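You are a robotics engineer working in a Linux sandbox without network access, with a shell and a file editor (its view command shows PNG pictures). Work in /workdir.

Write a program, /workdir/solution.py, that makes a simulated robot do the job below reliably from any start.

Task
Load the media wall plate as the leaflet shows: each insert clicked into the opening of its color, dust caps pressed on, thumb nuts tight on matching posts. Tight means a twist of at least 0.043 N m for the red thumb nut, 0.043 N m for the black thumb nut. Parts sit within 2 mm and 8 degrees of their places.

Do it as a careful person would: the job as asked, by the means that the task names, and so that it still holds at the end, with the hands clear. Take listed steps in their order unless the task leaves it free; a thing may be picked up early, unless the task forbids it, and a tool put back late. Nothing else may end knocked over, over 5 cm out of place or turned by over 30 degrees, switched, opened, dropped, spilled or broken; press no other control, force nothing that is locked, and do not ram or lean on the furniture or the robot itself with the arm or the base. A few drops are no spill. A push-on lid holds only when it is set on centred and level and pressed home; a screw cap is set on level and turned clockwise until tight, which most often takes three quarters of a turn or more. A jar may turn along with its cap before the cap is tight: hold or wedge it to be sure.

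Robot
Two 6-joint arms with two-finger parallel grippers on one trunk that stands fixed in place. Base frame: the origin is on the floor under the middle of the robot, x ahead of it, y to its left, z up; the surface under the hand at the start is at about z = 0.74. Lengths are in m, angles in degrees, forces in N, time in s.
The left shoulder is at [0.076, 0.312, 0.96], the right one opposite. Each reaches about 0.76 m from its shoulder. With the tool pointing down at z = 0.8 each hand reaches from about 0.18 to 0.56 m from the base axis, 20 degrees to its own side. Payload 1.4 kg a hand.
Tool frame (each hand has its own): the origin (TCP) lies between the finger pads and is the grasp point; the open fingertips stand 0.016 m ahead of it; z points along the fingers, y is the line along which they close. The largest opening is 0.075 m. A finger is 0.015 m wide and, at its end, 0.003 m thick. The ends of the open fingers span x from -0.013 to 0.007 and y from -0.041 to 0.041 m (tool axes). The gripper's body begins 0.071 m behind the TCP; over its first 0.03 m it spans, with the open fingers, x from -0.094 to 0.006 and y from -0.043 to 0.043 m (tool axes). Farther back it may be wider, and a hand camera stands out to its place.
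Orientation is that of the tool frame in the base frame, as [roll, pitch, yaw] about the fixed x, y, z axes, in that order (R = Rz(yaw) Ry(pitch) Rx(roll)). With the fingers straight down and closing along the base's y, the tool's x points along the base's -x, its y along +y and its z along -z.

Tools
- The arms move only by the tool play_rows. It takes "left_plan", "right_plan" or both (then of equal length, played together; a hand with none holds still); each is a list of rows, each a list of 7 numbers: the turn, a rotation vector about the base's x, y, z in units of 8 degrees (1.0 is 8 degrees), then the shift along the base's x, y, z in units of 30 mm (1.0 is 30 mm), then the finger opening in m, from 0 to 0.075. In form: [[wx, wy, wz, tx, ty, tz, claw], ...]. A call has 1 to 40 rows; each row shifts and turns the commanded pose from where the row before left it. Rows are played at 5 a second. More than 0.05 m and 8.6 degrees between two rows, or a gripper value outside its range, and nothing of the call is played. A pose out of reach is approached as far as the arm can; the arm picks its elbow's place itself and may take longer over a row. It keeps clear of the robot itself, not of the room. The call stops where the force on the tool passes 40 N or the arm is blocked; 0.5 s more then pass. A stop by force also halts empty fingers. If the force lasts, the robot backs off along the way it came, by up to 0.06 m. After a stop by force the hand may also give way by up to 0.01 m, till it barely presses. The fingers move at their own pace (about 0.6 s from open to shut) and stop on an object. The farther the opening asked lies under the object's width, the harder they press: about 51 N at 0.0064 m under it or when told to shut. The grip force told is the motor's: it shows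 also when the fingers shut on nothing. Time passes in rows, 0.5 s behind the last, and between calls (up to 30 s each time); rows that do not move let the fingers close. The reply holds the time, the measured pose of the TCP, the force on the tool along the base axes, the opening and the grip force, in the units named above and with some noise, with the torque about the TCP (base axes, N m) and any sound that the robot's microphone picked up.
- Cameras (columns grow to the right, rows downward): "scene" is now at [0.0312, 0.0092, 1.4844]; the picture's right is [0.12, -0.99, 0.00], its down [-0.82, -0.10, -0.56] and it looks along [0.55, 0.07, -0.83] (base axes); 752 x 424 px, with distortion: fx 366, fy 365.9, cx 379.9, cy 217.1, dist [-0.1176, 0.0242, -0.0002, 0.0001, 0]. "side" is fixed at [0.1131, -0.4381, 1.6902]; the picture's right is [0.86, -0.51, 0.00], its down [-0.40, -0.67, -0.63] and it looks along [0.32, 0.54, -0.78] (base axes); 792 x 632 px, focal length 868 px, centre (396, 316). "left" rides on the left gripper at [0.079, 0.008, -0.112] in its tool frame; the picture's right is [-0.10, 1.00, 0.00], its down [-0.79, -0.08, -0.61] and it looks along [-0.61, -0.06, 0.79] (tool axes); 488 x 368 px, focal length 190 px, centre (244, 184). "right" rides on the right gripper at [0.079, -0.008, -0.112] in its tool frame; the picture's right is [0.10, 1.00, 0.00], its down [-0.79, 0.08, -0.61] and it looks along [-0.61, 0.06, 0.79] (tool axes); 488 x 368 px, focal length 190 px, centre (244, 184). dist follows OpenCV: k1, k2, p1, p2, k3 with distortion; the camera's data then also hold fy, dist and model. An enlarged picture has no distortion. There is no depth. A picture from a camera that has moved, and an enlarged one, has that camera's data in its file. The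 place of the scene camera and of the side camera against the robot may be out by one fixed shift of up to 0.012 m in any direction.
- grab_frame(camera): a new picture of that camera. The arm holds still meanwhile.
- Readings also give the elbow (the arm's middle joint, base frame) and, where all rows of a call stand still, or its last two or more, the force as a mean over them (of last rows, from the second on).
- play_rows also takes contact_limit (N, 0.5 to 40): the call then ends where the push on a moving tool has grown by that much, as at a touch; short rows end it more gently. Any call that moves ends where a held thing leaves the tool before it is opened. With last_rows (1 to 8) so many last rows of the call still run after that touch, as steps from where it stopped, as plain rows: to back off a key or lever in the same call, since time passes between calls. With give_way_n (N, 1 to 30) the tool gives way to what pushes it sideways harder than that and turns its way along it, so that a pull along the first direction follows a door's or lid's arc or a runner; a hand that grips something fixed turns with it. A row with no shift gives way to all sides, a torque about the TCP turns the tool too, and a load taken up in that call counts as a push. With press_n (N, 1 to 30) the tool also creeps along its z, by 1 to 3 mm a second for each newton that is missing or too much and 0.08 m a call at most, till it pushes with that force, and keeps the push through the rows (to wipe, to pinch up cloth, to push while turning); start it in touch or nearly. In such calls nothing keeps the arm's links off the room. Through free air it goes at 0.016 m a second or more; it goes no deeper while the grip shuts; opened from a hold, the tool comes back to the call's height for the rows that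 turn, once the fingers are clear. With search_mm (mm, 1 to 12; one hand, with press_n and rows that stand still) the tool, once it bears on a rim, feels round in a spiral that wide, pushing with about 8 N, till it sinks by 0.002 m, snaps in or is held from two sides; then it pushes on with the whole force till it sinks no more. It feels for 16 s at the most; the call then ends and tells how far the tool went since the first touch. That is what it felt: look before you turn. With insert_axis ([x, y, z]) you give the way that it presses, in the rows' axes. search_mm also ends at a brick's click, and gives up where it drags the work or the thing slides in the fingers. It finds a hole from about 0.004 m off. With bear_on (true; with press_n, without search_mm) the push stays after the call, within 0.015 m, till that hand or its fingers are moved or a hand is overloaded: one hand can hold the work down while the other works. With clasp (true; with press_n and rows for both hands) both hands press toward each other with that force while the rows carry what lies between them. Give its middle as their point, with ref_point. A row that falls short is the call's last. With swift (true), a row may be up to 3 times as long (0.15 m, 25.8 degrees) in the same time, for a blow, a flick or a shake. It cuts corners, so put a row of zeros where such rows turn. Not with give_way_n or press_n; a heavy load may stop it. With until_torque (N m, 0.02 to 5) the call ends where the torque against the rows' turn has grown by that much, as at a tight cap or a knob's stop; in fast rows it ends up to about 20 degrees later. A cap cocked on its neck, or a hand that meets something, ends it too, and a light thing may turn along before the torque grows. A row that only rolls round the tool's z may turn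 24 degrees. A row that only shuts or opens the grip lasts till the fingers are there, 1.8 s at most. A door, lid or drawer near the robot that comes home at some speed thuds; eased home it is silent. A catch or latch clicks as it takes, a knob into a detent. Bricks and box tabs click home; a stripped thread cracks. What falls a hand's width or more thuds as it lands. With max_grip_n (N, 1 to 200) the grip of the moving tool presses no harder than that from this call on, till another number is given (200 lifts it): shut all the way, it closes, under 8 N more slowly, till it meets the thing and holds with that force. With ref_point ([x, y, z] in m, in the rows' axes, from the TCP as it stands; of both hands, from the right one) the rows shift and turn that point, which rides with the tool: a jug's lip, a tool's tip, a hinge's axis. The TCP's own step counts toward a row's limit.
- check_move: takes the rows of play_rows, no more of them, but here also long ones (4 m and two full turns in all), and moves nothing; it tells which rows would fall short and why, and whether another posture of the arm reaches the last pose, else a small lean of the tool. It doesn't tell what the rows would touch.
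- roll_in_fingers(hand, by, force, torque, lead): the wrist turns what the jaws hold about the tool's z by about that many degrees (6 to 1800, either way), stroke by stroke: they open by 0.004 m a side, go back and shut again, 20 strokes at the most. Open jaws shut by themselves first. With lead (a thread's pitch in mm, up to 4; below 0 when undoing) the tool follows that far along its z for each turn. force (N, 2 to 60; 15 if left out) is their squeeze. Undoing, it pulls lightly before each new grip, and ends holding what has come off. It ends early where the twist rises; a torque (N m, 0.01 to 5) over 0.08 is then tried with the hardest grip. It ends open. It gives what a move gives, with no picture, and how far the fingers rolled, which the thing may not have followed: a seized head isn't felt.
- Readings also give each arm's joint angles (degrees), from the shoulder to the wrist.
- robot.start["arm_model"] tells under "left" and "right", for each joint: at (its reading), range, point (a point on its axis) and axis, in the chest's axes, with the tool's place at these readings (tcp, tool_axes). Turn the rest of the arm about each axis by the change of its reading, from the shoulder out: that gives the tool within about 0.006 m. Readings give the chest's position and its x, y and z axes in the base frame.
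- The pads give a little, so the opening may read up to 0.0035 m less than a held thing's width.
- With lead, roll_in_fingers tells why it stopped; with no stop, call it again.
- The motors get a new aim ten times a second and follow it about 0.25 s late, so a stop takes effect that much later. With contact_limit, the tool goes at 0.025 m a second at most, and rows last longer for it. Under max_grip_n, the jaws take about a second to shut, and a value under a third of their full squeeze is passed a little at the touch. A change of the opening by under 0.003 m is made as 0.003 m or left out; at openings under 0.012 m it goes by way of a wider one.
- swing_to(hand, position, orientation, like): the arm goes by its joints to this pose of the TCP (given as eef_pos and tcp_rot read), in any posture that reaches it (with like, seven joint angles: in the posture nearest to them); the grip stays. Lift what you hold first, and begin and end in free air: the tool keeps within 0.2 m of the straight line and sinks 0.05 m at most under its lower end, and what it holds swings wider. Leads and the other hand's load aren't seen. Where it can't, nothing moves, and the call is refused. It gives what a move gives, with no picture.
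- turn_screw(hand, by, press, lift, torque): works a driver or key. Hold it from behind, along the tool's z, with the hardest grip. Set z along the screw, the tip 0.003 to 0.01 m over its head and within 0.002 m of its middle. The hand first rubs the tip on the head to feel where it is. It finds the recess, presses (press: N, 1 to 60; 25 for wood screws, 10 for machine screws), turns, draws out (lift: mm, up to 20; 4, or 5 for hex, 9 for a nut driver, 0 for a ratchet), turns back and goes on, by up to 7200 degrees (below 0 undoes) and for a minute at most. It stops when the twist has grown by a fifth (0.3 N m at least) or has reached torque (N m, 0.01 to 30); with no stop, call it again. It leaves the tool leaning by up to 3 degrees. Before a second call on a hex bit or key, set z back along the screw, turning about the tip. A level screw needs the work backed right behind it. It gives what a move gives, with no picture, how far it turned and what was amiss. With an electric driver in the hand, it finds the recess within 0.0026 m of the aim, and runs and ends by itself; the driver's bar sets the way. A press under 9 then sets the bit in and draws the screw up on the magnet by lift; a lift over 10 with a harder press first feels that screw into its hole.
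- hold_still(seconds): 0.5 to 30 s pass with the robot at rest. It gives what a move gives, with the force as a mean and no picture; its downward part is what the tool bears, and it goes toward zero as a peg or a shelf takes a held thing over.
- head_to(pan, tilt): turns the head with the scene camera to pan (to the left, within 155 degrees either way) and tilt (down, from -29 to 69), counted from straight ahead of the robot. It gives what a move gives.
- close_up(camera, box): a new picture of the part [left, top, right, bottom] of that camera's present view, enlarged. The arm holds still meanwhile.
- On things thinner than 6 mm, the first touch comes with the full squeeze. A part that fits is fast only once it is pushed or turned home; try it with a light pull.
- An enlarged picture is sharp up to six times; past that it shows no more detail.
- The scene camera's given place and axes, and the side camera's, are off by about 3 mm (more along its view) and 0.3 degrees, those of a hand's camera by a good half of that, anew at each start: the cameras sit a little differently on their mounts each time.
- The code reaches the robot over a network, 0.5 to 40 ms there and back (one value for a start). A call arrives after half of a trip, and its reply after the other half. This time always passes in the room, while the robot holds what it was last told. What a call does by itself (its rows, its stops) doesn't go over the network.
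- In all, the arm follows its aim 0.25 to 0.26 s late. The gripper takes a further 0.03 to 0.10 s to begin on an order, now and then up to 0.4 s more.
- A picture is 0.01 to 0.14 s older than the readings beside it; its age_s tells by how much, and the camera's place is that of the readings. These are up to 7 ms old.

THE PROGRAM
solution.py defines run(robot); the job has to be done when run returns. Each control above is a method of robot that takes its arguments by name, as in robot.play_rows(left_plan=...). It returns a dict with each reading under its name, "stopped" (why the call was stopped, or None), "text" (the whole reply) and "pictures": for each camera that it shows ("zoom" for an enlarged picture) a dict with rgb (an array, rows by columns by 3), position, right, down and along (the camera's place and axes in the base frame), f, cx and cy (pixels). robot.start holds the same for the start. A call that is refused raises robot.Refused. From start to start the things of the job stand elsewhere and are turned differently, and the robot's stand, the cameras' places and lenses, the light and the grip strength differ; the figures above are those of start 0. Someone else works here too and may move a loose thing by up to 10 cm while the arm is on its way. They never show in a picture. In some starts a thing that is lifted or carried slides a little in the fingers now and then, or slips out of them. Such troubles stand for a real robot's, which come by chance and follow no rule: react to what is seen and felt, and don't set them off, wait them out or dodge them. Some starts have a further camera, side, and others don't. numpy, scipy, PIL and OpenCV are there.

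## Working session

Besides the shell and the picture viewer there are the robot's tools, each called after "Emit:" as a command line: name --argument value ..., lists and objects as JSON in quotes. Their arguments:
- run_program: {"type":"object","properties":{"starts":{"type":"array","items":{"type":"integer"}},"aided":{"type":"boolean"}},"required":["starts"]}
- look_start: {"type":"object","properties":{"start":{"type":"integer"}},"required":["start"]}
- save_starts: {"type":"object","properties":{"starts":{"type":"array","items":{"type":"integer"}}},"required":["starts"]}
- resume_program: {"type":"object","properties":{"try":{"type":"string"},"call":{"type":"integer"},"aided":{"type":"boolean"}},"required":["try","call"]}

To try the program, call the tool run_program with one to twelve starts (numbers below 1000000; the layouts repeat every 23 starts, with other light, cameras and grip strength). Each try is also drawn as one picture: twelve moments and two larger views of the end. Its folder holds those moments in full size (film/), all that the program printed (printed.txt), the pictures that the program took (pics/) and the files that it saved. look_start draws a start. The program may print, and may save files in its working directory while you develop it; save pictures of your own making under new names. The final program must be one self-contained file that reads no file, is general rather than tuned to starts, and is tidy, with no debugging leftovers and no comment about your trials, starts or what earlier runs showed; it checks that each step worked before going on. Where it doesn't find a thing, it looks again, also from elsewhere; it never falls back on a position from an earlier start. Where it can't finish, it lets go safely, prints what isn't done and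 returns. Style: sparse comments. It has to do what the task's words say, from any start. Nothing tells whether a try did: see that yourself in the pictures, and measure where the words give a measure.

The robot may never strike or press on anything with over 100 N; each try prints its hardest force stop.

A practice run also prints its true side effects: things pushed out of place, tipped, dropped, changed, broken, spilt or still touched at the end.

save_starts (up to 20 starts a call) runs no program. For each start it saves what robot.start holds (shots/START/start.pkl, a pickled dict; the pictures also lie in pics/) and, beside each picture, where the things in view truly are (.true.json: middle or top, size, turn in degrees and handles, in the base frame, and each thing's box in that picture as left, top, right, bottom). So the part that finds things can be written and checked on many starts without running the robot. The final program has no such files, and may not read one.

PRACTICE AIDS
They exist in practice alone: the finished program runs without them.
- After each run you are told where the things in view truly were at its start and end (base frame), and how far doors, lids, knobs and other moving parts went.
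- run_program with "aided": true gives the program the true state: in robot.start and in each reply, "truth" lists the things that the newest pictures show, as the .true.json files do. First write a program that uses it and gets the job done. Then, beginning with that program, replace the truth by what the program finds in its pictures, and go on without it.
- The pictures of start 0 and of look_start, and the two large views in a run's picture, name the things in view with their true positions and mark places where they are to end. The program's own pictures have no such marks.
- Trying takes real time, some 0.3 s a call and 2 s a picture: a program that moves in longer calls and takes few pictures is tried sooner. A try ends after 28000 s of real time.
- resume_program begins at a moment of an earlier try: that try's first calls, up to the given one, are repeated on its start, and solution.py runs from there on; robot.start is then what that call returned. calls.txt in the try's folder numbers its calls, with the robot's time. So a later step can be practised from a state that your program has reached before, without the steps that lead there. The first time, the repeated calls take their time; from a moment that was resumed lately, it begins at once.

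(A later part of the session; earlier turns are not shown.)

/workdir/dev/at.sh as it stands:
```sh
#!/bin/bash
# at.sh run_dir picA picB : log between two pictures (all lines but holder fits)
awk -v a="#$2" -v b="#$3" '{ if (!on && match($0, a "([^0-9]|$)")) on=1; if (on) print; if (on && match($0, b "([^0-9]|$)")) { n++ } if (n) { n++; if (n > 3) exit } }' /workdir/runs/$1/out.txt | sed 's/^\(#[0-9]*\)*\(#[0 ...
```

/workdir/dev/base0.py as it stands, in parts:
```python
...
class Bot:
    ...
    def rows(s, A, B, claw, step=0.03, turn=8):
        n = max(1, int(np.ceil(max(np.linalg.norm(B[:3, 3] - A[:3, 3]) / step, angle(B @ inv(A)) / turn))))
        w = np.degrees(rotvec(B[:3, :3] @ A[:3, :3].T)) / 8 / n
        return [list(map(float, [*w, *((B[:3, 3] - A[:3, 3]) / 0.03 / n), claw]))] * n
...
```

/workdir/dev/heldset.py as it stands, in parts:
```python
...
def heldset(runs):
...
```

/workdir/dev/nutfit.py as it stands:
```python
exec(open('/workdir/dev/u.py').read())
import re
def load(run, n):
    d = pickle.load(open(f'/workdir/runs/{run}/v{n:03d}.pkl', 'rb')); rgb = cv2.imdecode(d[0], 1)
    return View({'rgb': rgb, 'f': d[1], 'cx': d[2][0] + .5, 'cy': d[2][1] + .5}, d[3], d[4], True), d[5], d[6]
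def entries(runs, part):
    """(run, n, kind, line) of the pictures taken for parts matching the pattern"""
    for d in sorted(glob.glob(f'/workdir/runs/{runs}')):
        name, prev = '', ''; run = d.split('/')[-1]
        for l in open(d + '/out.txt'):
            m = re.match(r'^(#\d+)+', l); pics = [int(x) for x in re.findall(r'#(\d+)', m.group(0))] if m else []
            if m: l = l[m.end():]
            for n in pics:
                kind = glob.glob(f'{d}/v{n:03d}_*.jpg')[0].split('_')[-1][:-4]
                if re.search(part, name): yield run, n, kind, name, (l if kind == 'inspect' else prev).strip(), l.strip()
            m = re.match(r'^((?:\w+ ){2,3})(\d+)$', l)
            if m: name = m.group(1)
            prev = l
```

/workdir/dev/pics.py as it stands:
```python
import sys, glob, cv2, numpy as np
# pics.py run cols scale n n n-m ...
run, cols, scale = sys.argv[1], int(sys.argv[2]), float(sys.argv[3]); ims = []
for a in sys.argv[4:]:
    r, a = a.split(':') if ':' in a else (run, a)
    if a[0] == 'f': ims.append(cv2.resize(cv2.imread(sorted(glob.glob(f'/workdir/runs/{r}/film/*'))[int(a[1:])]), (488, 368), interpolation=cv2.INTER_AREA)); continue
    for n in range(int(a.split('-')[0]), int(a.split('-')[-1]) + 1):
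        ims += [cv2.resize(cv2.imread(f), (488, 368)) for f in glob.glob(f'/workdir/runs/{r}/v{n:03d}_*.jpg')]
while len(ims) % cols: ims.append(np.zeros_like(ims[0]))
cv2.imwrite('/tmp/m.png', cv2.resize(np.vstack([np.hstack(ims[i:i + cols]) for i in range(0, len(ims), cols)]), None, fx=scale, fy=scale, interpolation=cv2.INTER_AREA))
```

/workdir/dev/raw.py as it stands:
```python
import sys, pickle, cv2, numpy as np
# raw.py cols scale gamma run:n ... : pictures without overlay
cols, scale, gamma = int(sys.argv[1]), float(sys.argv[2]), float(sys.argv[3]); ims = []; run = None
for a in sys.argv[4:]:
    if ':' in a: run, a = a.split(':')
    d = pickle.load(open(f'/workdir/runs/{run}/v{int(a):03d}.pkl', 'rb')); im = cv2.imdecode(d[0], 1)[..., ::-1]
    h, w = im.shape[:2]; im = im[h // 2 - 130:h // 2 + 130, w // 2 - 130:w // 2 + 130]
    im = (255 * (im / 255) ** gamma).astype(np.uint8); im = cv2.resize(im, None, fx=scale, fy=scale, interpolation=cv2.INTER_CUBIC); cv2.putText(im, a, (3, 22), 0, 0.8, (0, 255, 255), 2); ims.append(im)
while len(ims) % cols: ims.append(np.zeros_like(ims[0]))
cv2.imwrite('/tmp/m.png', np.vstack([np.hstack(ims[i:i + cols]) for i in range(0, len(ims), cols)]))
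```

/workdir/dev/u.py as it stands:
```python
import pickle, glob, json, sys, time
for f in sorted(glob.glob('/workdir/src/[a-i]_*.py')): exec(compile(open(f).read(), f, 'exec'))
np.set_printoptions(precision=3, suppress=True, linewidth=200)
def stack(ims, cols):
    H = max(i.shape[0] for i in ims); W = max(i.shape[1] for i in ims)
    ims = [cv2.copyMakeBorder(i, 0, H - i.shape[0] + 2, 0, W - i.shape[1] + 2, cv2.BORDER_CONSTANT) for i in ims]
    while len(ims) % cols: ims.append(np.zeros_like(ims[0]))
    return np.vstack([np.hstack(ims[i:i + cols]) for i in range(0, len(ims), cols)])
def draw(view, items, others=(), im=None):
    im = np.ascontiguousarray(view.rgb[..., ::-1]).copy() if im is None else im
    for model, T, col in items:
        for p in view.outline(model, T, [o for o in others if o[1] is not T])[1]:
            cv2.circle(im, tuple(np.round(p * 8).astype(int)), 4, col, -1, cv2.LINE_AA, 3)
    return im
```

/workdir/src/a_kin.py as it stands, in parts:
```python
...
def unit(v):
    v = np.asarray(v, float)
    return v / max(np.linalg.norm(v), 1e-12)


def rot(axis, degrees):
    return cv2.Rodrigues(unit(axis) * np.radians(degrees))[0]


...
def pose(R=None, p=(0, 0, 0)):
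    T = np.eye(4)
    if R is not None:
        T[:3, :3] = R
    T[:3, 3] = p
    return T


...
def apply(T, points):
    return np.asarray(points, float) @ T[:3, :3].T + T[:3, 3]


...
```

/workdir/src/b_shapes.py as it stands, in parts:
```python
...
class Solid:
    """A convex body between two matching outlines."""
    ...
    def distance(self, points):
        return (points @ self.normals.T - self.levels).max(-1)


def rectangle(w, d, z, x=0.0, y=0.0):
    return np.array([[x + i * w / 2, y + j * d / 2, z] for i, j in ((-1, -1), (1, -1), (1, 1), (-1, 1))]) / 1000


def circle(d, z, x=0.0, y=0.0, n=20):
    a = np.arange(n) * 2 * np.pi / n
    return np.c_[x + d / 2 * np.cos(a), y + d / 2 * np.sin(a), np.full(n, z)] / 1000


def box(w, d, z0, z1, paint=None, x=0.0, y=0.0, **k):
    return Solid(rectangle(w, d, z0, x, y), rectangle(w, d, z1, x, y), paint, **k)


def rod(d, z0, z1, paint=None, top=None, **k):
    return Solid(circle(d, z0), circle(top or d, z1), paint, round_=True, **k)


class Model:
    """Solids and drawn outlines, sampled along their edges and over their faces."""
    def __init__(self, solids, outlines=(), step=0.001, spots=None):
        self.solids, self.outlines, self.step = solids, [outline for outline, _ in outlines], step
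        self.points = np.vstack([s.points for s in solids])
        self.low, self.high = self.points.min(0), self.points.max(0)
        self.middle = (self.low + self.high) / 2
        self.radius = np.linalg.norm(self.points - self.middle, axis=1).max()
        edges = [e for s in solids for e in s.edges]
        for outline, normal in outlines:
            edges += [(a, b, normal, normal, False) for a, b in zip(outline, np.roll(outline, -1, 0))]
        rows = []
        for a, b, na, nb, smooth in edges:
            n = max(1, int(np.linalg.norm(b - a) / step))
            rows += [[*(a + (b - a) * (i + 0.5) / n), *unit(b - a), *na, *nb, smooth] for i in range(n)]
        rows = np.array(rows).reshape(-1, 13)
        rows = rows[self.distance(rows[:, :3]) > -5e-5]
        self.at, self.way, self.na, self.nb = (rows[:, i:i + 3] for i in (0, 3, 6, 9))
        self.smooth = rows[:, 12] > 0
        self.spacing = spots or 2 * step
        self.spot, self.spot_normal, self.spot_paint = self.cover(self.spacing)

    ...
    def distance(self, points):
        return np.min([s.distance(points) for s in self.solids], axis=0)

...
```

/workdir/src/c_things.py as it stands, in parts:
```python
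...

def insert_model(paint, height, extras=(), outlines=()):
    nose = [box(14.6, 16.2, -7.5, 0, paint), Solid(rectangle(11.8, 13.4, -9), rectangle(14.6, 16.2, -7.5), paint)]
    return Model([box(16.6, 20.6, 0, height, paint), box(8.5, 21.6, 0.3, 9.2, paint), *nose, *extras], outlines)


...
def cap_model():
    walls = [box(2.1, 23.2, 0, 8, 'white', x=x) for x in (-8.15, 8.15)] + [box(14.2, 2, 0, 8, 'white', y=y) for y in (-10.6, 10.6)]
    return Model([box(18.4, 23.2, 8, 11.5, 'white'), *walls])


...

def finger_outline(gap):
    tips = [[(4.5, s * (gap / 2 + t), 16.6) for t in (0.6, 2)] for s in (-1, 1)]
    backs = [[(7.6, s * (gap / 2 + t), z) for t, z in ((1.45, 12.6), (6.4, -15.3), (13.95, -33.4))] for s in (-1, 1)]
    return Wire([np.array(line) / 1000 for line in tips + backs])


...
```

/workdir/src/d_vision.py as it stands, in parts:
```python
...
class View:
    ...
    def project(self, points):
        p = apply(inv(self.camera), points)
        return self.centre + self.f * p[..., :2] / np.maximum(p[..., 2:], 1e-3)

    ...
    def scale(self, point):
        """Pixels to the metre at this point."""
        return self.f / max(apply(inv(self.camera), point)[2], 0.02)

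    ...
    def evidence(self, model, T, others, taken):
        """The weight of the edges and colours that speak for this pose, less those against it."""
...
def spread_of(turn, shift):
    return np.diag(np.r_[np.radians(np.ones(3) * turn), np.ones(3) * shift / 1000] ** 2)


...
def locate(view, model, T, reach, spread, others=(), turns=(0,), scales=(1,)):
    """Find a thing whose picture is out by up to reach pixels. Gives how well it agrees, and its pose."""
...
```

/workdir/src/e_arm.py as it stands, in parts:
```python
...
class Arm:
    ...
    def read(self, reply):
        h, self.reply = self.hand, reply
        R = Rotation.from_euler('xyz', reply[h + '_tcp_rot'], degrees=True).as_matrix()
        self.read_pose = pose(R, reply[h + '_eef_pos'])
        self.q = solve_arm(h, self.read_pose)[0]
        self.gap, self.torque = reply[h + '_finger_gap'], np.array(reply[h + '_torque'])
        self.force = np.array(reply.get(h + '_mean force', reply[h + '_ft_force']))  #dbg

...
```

```bash
cd /workdir
grep -h "heard" runs/019*/out.txt runs/021*/out.txt | sed 's/^\(#[0-9]*\)*//' | sort | uniq -c; for s in 0 3 6 11 16; do sed 's/^\(#[0-9]*\)*//' runs/019_start$s/out.txt | grep -v "holder 0\|sight 0\|align" | grep -A1 "heard: snap" | grep -v "heard\|push\|--" | cut -c1-110; done; dev/at.sh 019_start5 152 166 '   align\|   sight 0.[3-9]' | head -24; dev/at.sh 019_start11 160 182 '   align\|   sight 0.[3-9]' | tail -18
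```

```text
     45       > heard: snap
      1       > heard: snap stopped in row 5 (left hand): the force on the tool passed its limit at 40 N (the readings are from after the stop); the commanded pose is now the mea
   over seat [ 1.4  0.4 -0.  -0.1  0.3  0.3] [ 0.5 -0.7  1.3] true [ 0.2 -0.5  0.5] tilt 0
   over seat [ 0.6  0.5  2.2 -0.6  2.7 -0.2] [ 3.1  2.7 -0.2] true [-0.1 -0.1  0.5] tilt 1
   over seat [-0.4  0.4  0.3 -0.1  0.9 -0.3] [ 2.4  0.5 -8.2] true [ 0.1 -0.   0. ] tilt 1
   over seat [ 0.3 -0.   0.  -0.1 -0.2  0.3] [-0.8  1.3  6.3] true [-0.1  0.   0.3] tilt 1
   over seat [-0.7 -0.7  1.5 -0.   0.3 -0.1] [-2.1 -1.5  5. ] true [ 0.3 -0.   0.3] tilt 1
   over seat [-0.4  0.5  1.   0.1  0.   0. ] [0.1 0.1 5. ] true [ 0.8 -1.1  0.3] tilt 1
#154 over seat [1.0 0.1 0.8 -0.3 2.2 4.7] [-0.1 -0.3 1.6] true [1.3 1.8 8.5] tilt 2
red speaker post 620
#156 inspect [75, 0, -23, -73, -88] 75 [-2.0 -0.4 -0.1 1.0 -4.1 -2.4] err [0.4 0.1 -1.3] tilt 1/0
 grasp right 6/29/-1 w 16.6 spare 5 cost 0.22 exact started
#159 gripped [-0.8 0.6 0.4 3.8 -0.3 1.8] gap 16.1 of 16.6 [0.1 -0.3 1.6]
#160 push 8 False [-1.7 -0.6 -0.1 -0.2 -0.4 -0.3] [-0.8 -0.3 7.2]
 push 11 False [-1.7 -0.6 -0.0 -0.5 -0.2 -0.1] [1.2 0.3 7.6]
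 push 14 False [-1.5 -0.5 0.0 0.3 -0.2 0.2] [0.7 -0.1 8.2]
 push 17 False [-1.5 -0.6 -0.0 -0.3 -0.7 -0.1] [-0.6 -1.4 7.6]
 push 20 False [-2.4 -0.9 0.1 -0.3 -0.7 -0.3] [-2.4 -1.4 4.5]
 push 24 False [-2.6 -1.0 0.1 -0.4 -0.5 -0.5] [-2.2 -2.2 5.7]
 push 28 False [-2.5 -0.9 -0.0 1.5 -0.1 -0.7] [-3.5 -2.0 4.5]
 > stopped in row 6 (right hand): the arm was blocked (hand on something outside); the commanded pose is now the measured one
 push 33 False [-2.1 -0.7 0.1 0.5 -0.2 0.3] [-2.8 -2.0 6.6]
#162 over seat [-1.8 -0.8 -0.0 0.0 0.3 1.0] [-2.6 -1.8 4.7] true [0.1 -0.1 1.5] tilt 0
#164 over seat [-2.0 -0.9 -0.2 0.1 -0.0 1.0] [0.5 -0.6 -1.4] true [0.1 -0.1 1.5] tilt 1
black speaker post 664
#166 inspect [181, 181, 147, 140] 181 [0.4 0.2 -0.3 1.1 -0.1 -0.4] err [0.5 -0.3 1.4] tilt 90/90
 grasp right 10/50/0 w 47.0 spare 5 cost 2.14 exact 
#160 to -94/-41/0 [0.6 -0.1 0.8] True
#176 over seat [1.2 1.8 0.4 -2.4 6.6 23.2] [-0.8 -1.8 4.3] true [-2.6 6.7 21.5] tilt 2
```

```bash
cd /workdir && python3 dev/pics.py 019_start3 4 0.75 400 401 404 416 019_start5:150 019_start5:154 019_start5:158 019_start5:160
```

```text
(no output)
```

View /tmp/m.png

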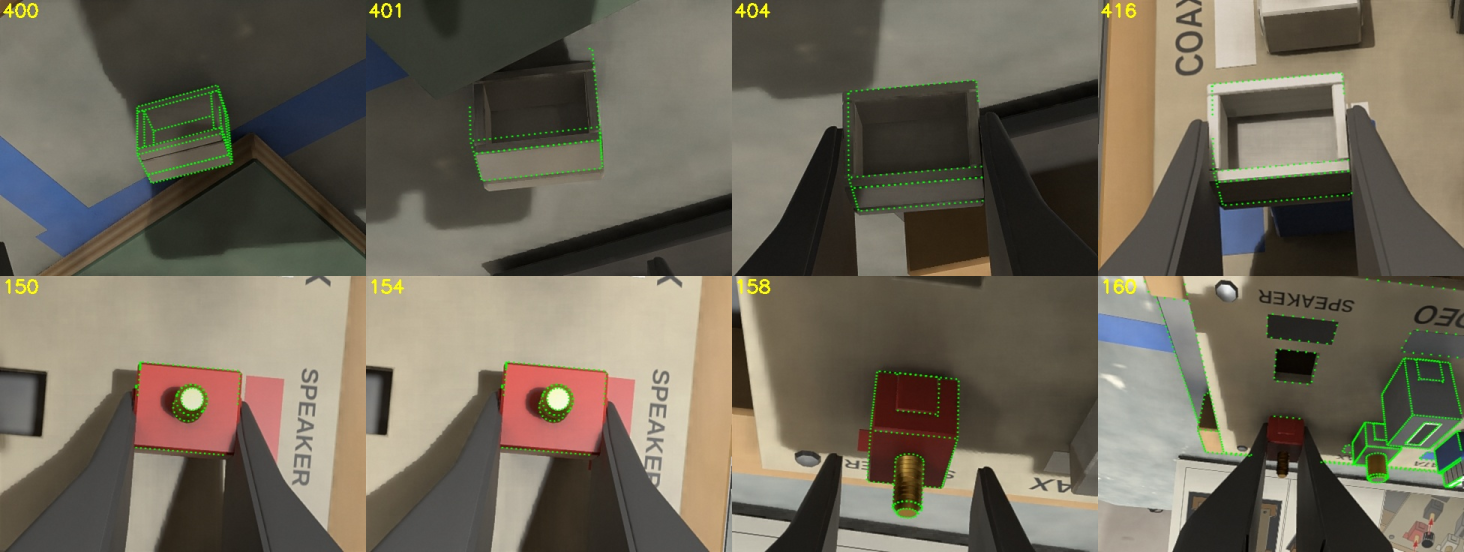

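```bash
cd /workdir && python3 - <<'EOF'
exec(open('/workdir/dev/nutfit.py').read())
ims=[]
for n in (400,401):
    v,Ts,O=load('019_start3',n); T=Ts[0]; print(n, T[:3,2], unit(v.eye-T[:3,3]), unit(v.eye-T[:3,3])@T[:3,2])
    c=v.project(apply(T,cap_model().middle)).astype(int); 
    for im in (np.ascontiguousarray(v.rgb[...,::-1]), draw(v,[(cap_model(),T,(0,255,0))])):
        im=im[c[1]-100:c[1]+100,c[0]-110:c[0]+110]; ims.append(cv2.resize((255*(im/255)**.7).astype(np.uint8),None,fx=1.7,fy=1.7,interpolation=cv2.INTER_CUBIC))
cv2.imwrite('/tmp/m.png',stack(ims,4))
EOF
```

```text
400 [ 0.311  0.95  -0.021] [-0.363 -0.545  0.756] -0.6465709835256108
401 [ 0.299  0.954 -0.019] [0.286 0.72  0.633] 0.7600372499239357
```

View /tmp/m.png

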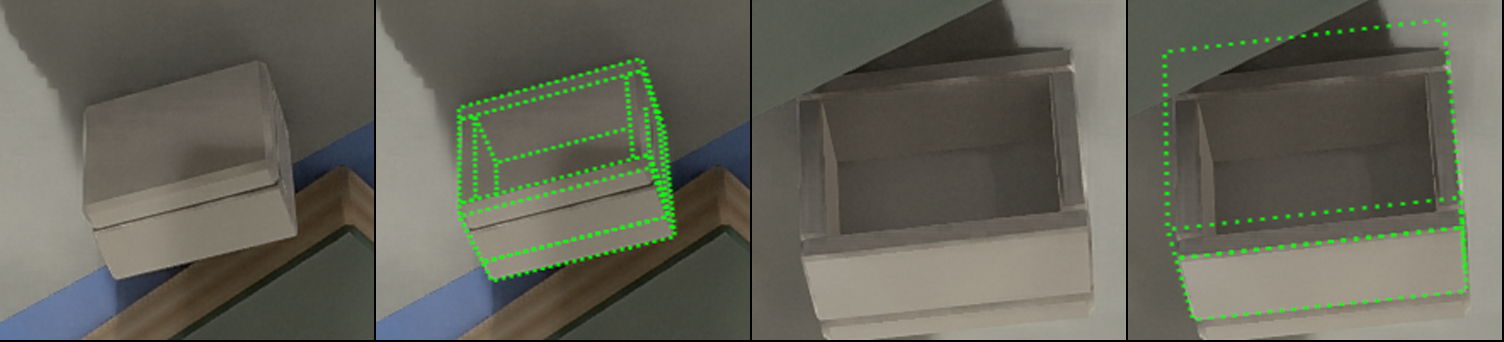

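```bash
cd /workdir && python3 dev/raw.py 4 1.4 0.7 019_start0:539 540 554 560 561 566 019_start3:416 019_start0:549
```

```text
(no output)
```

View /tmp/m.png

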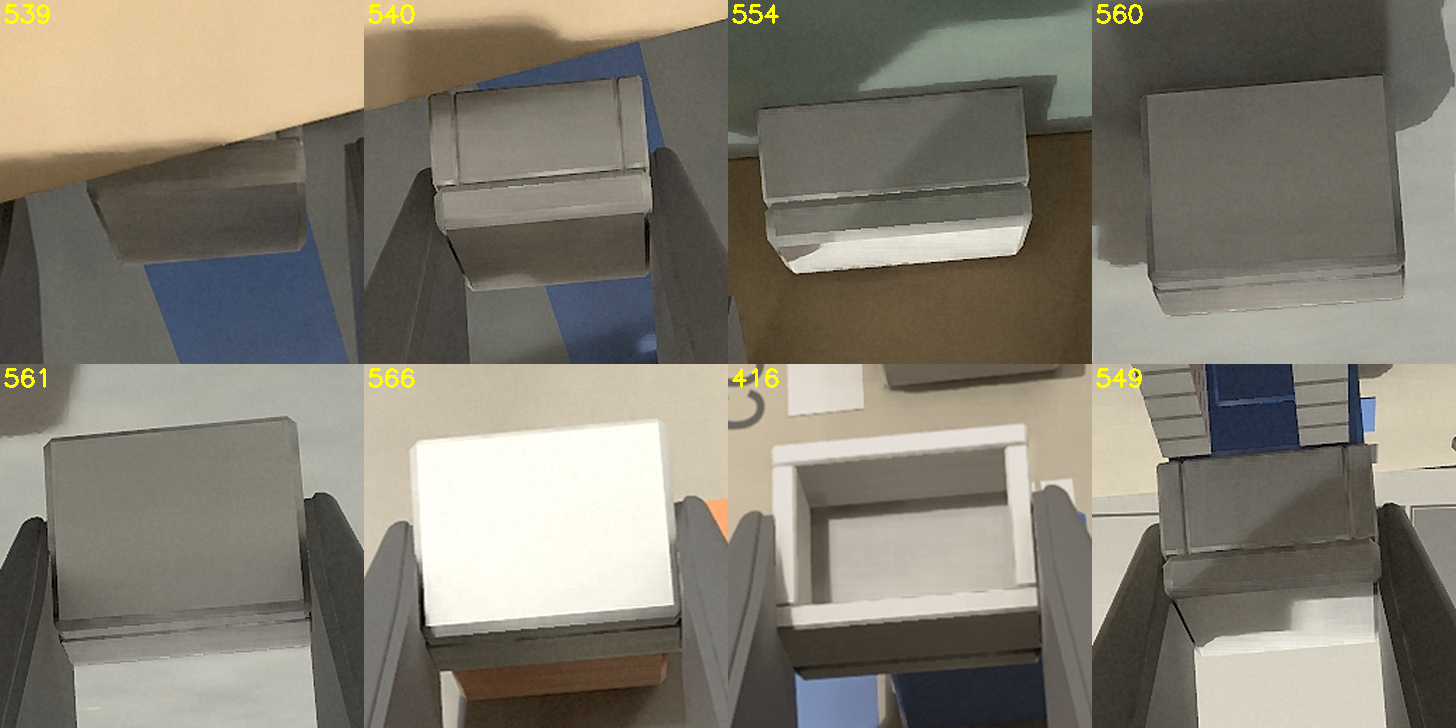

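```bash
cd /workdir && cp -r src src_ctx4 && python3 - <<'EOF'
def edit(p, *pairs):
    s = open(p).read()
    for a, b in pairs:
        if isinstance(a, tuple):
            i = s.index(a[0]); j = s.index(a[1], i + 1) if a[1] else len(s); s = s[:i] + b + s[j:]
        else:
            assert s.count(a) == 1, (p, a, s.count(a)); s = s.replace(a, b)
    open(p, 'w').write(s)
open('dev/edit.py', 'w').write('''def edit(p, *pairs):
    s = open(p).read()
    for a, b in pairs:
        if isinstance(a, tuple):
            i = s.index(a[0]); j = s.index(a[1], i + 1) if a[1] else len(s); s = s[:i] + b + s[j:]
        else:
            assert s.count(a) == 1, (p, a, s.count(a)); s = s.replace(a, b)
    open(p, 'w').write(s)
''')
edit('src/c_things.py', (("def insert_model", "def finger_outline"), '''def insert_model(paint, height, extras=(), outlines=(), width=16.6):
    nose = [box(14.5, 16.4, -7.5, 0, paint), Solid(rectangle(11.8, 13.4, -9), rectangle(14.5, 16.4, -7.5), paint)]
    return Model([box(width, 20.6, 0, height, paint), box(7.9, 21.5, 0.3, 9.2, paint), *nose, *extras], outlines)


def jack_model(paint):
    return insert_model(paint, 14, [box(3.5, 18, 14, 22, 'white', x=x) for x in (-5, 5)])


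def coupler_model():
    return insert_model('grey', 24, [box(5.4, 14.8, 24, 24.3, 'hole', edges=False)], [(rectangle(5.4, 14.8, 24.3), Z)])


def post_model(paint):
    return insert_model(paint, 14, [rod(10.2, -20, -9, 'brass'), rod(8.5, -21, -20, 'brass', 10.2),
                                    rod(5.8, 14, 24.7, 'brass'), rod(5.8, 24.7, 25.9, 'brass', 4.2)], width=16.8)


def coax_model():
    return insert_model('white', 13.1, [rod(9.2, -18.2, -9, 'brass'), rod(7.7, -19.2, -18.2, 'brass', 9.2),
                                        rod(9.2, 13.1, 24, 'brass'), rod(9.2, 24, 25, 'brass', 7.7)])


def cap_model():
    walls = [box(2.1, 23.2, 0, 8, 'white', x=x) for x in (-8.15, 8.15)] + [box(14.2, 2.1, 0, 8, 'white', y=y) for y in (-10.55, 10.55)]
    return Model([box(18.4, 23.2, 8, 10.9, 'white'), Solid(rectangle(18.4, 23.2, 10.9), rectangle(17.2, 22, 11.5), 'white'), *walls])


def nut_model(paint):
    body = [rod(13.7, 0, 0.8, paint, 14.9), rod(14.9, 0.8, 14.9, paint, edges='outline'), rod(16.1, 2.9, 14, paint, edges='outline')]
    ends = [rod(14.9, 14.9, 16, paint, 11.6, edges='outline'), rod(6.7, -0.3, 0, 'hole', edges=False)]
    return Model(body + ends, [(circle(6.7, -0.3), -Z)], 0.0007, 0.0013)


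'''))
edit('src/b_shapes.py', ("        rows = rows[self.distance(rows[:, :3]) > -5e-5]\n", "        rows = rows[np.sort(np.unique(np.round(rows[:, :3], 5), axis=0, return_index=True)[1])]\n        rows = rows[self.distance(rows[:, :3]) > -5e-5]\n"))
EOF
python3 - <<'EOF'
exec(open('/workdir/dev/nutfit.py').read())
v,Ts,O=load('019_start3',400); m=cap_model(); none=np.zeros(v.rgb.shape[:2],bool)
flip=pose(rot(X,180),m.middle)@pose(None,-m.middle)
for n in (400,401,402,404,416):
    v,Ts,O=load('019_start3',n); out=[]
    for T in (Ts[0],Ts[0]@flip):
        s,H=locate(v,m,T,0.004*v.scale(T[:3,3]),spread_of(2,2)); out.append((round(s,2),round(v.evidence(m,H,(),none))))
    print(n,out)
EOF
```

```text
400 [(0.39, 111), (0.53, 153)]
401 [(0.39, 111), (0.51, 129)]
402 [(0.41, 110), (0.54, 127)]
404 [(0.42, 109), (0.59, 173)]
416 [(0.51, 141), (0.43, 139)]
```

```bash
cd /workdir && ls && wc -l src/*.py dev/dbg.py && cat mk.sh
```

```text
__pycache__
dev
mk.sh
pics
runs
shots
solution.py
src
src_ctx2
src_ctx4
start0
tools_list.py
  111 src/a_kin.py
  175 src/b_shapes.py
   99 src/c_things.py
  298 src/d_vision.py
  176 src/e_arm.py
  239 src/f_world.py
  158 src/g_plan.py
  484 src/h_job.py
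   53 dev/dbg.py
 1793 total
#!/bin/bash
# ./mk.sh final | ./mk.sh [python lines to append]
cd /workdir
if [ "$1" = final ]; then cat src/[a-i]_*.py | grep -v '#dbg' > solution.py; else cat src/[a-i]_*.py dev/dbg.py > solution.py; echo "$@" >> solution.py; fi
python3 -m py_compile solution.py && echo built
```

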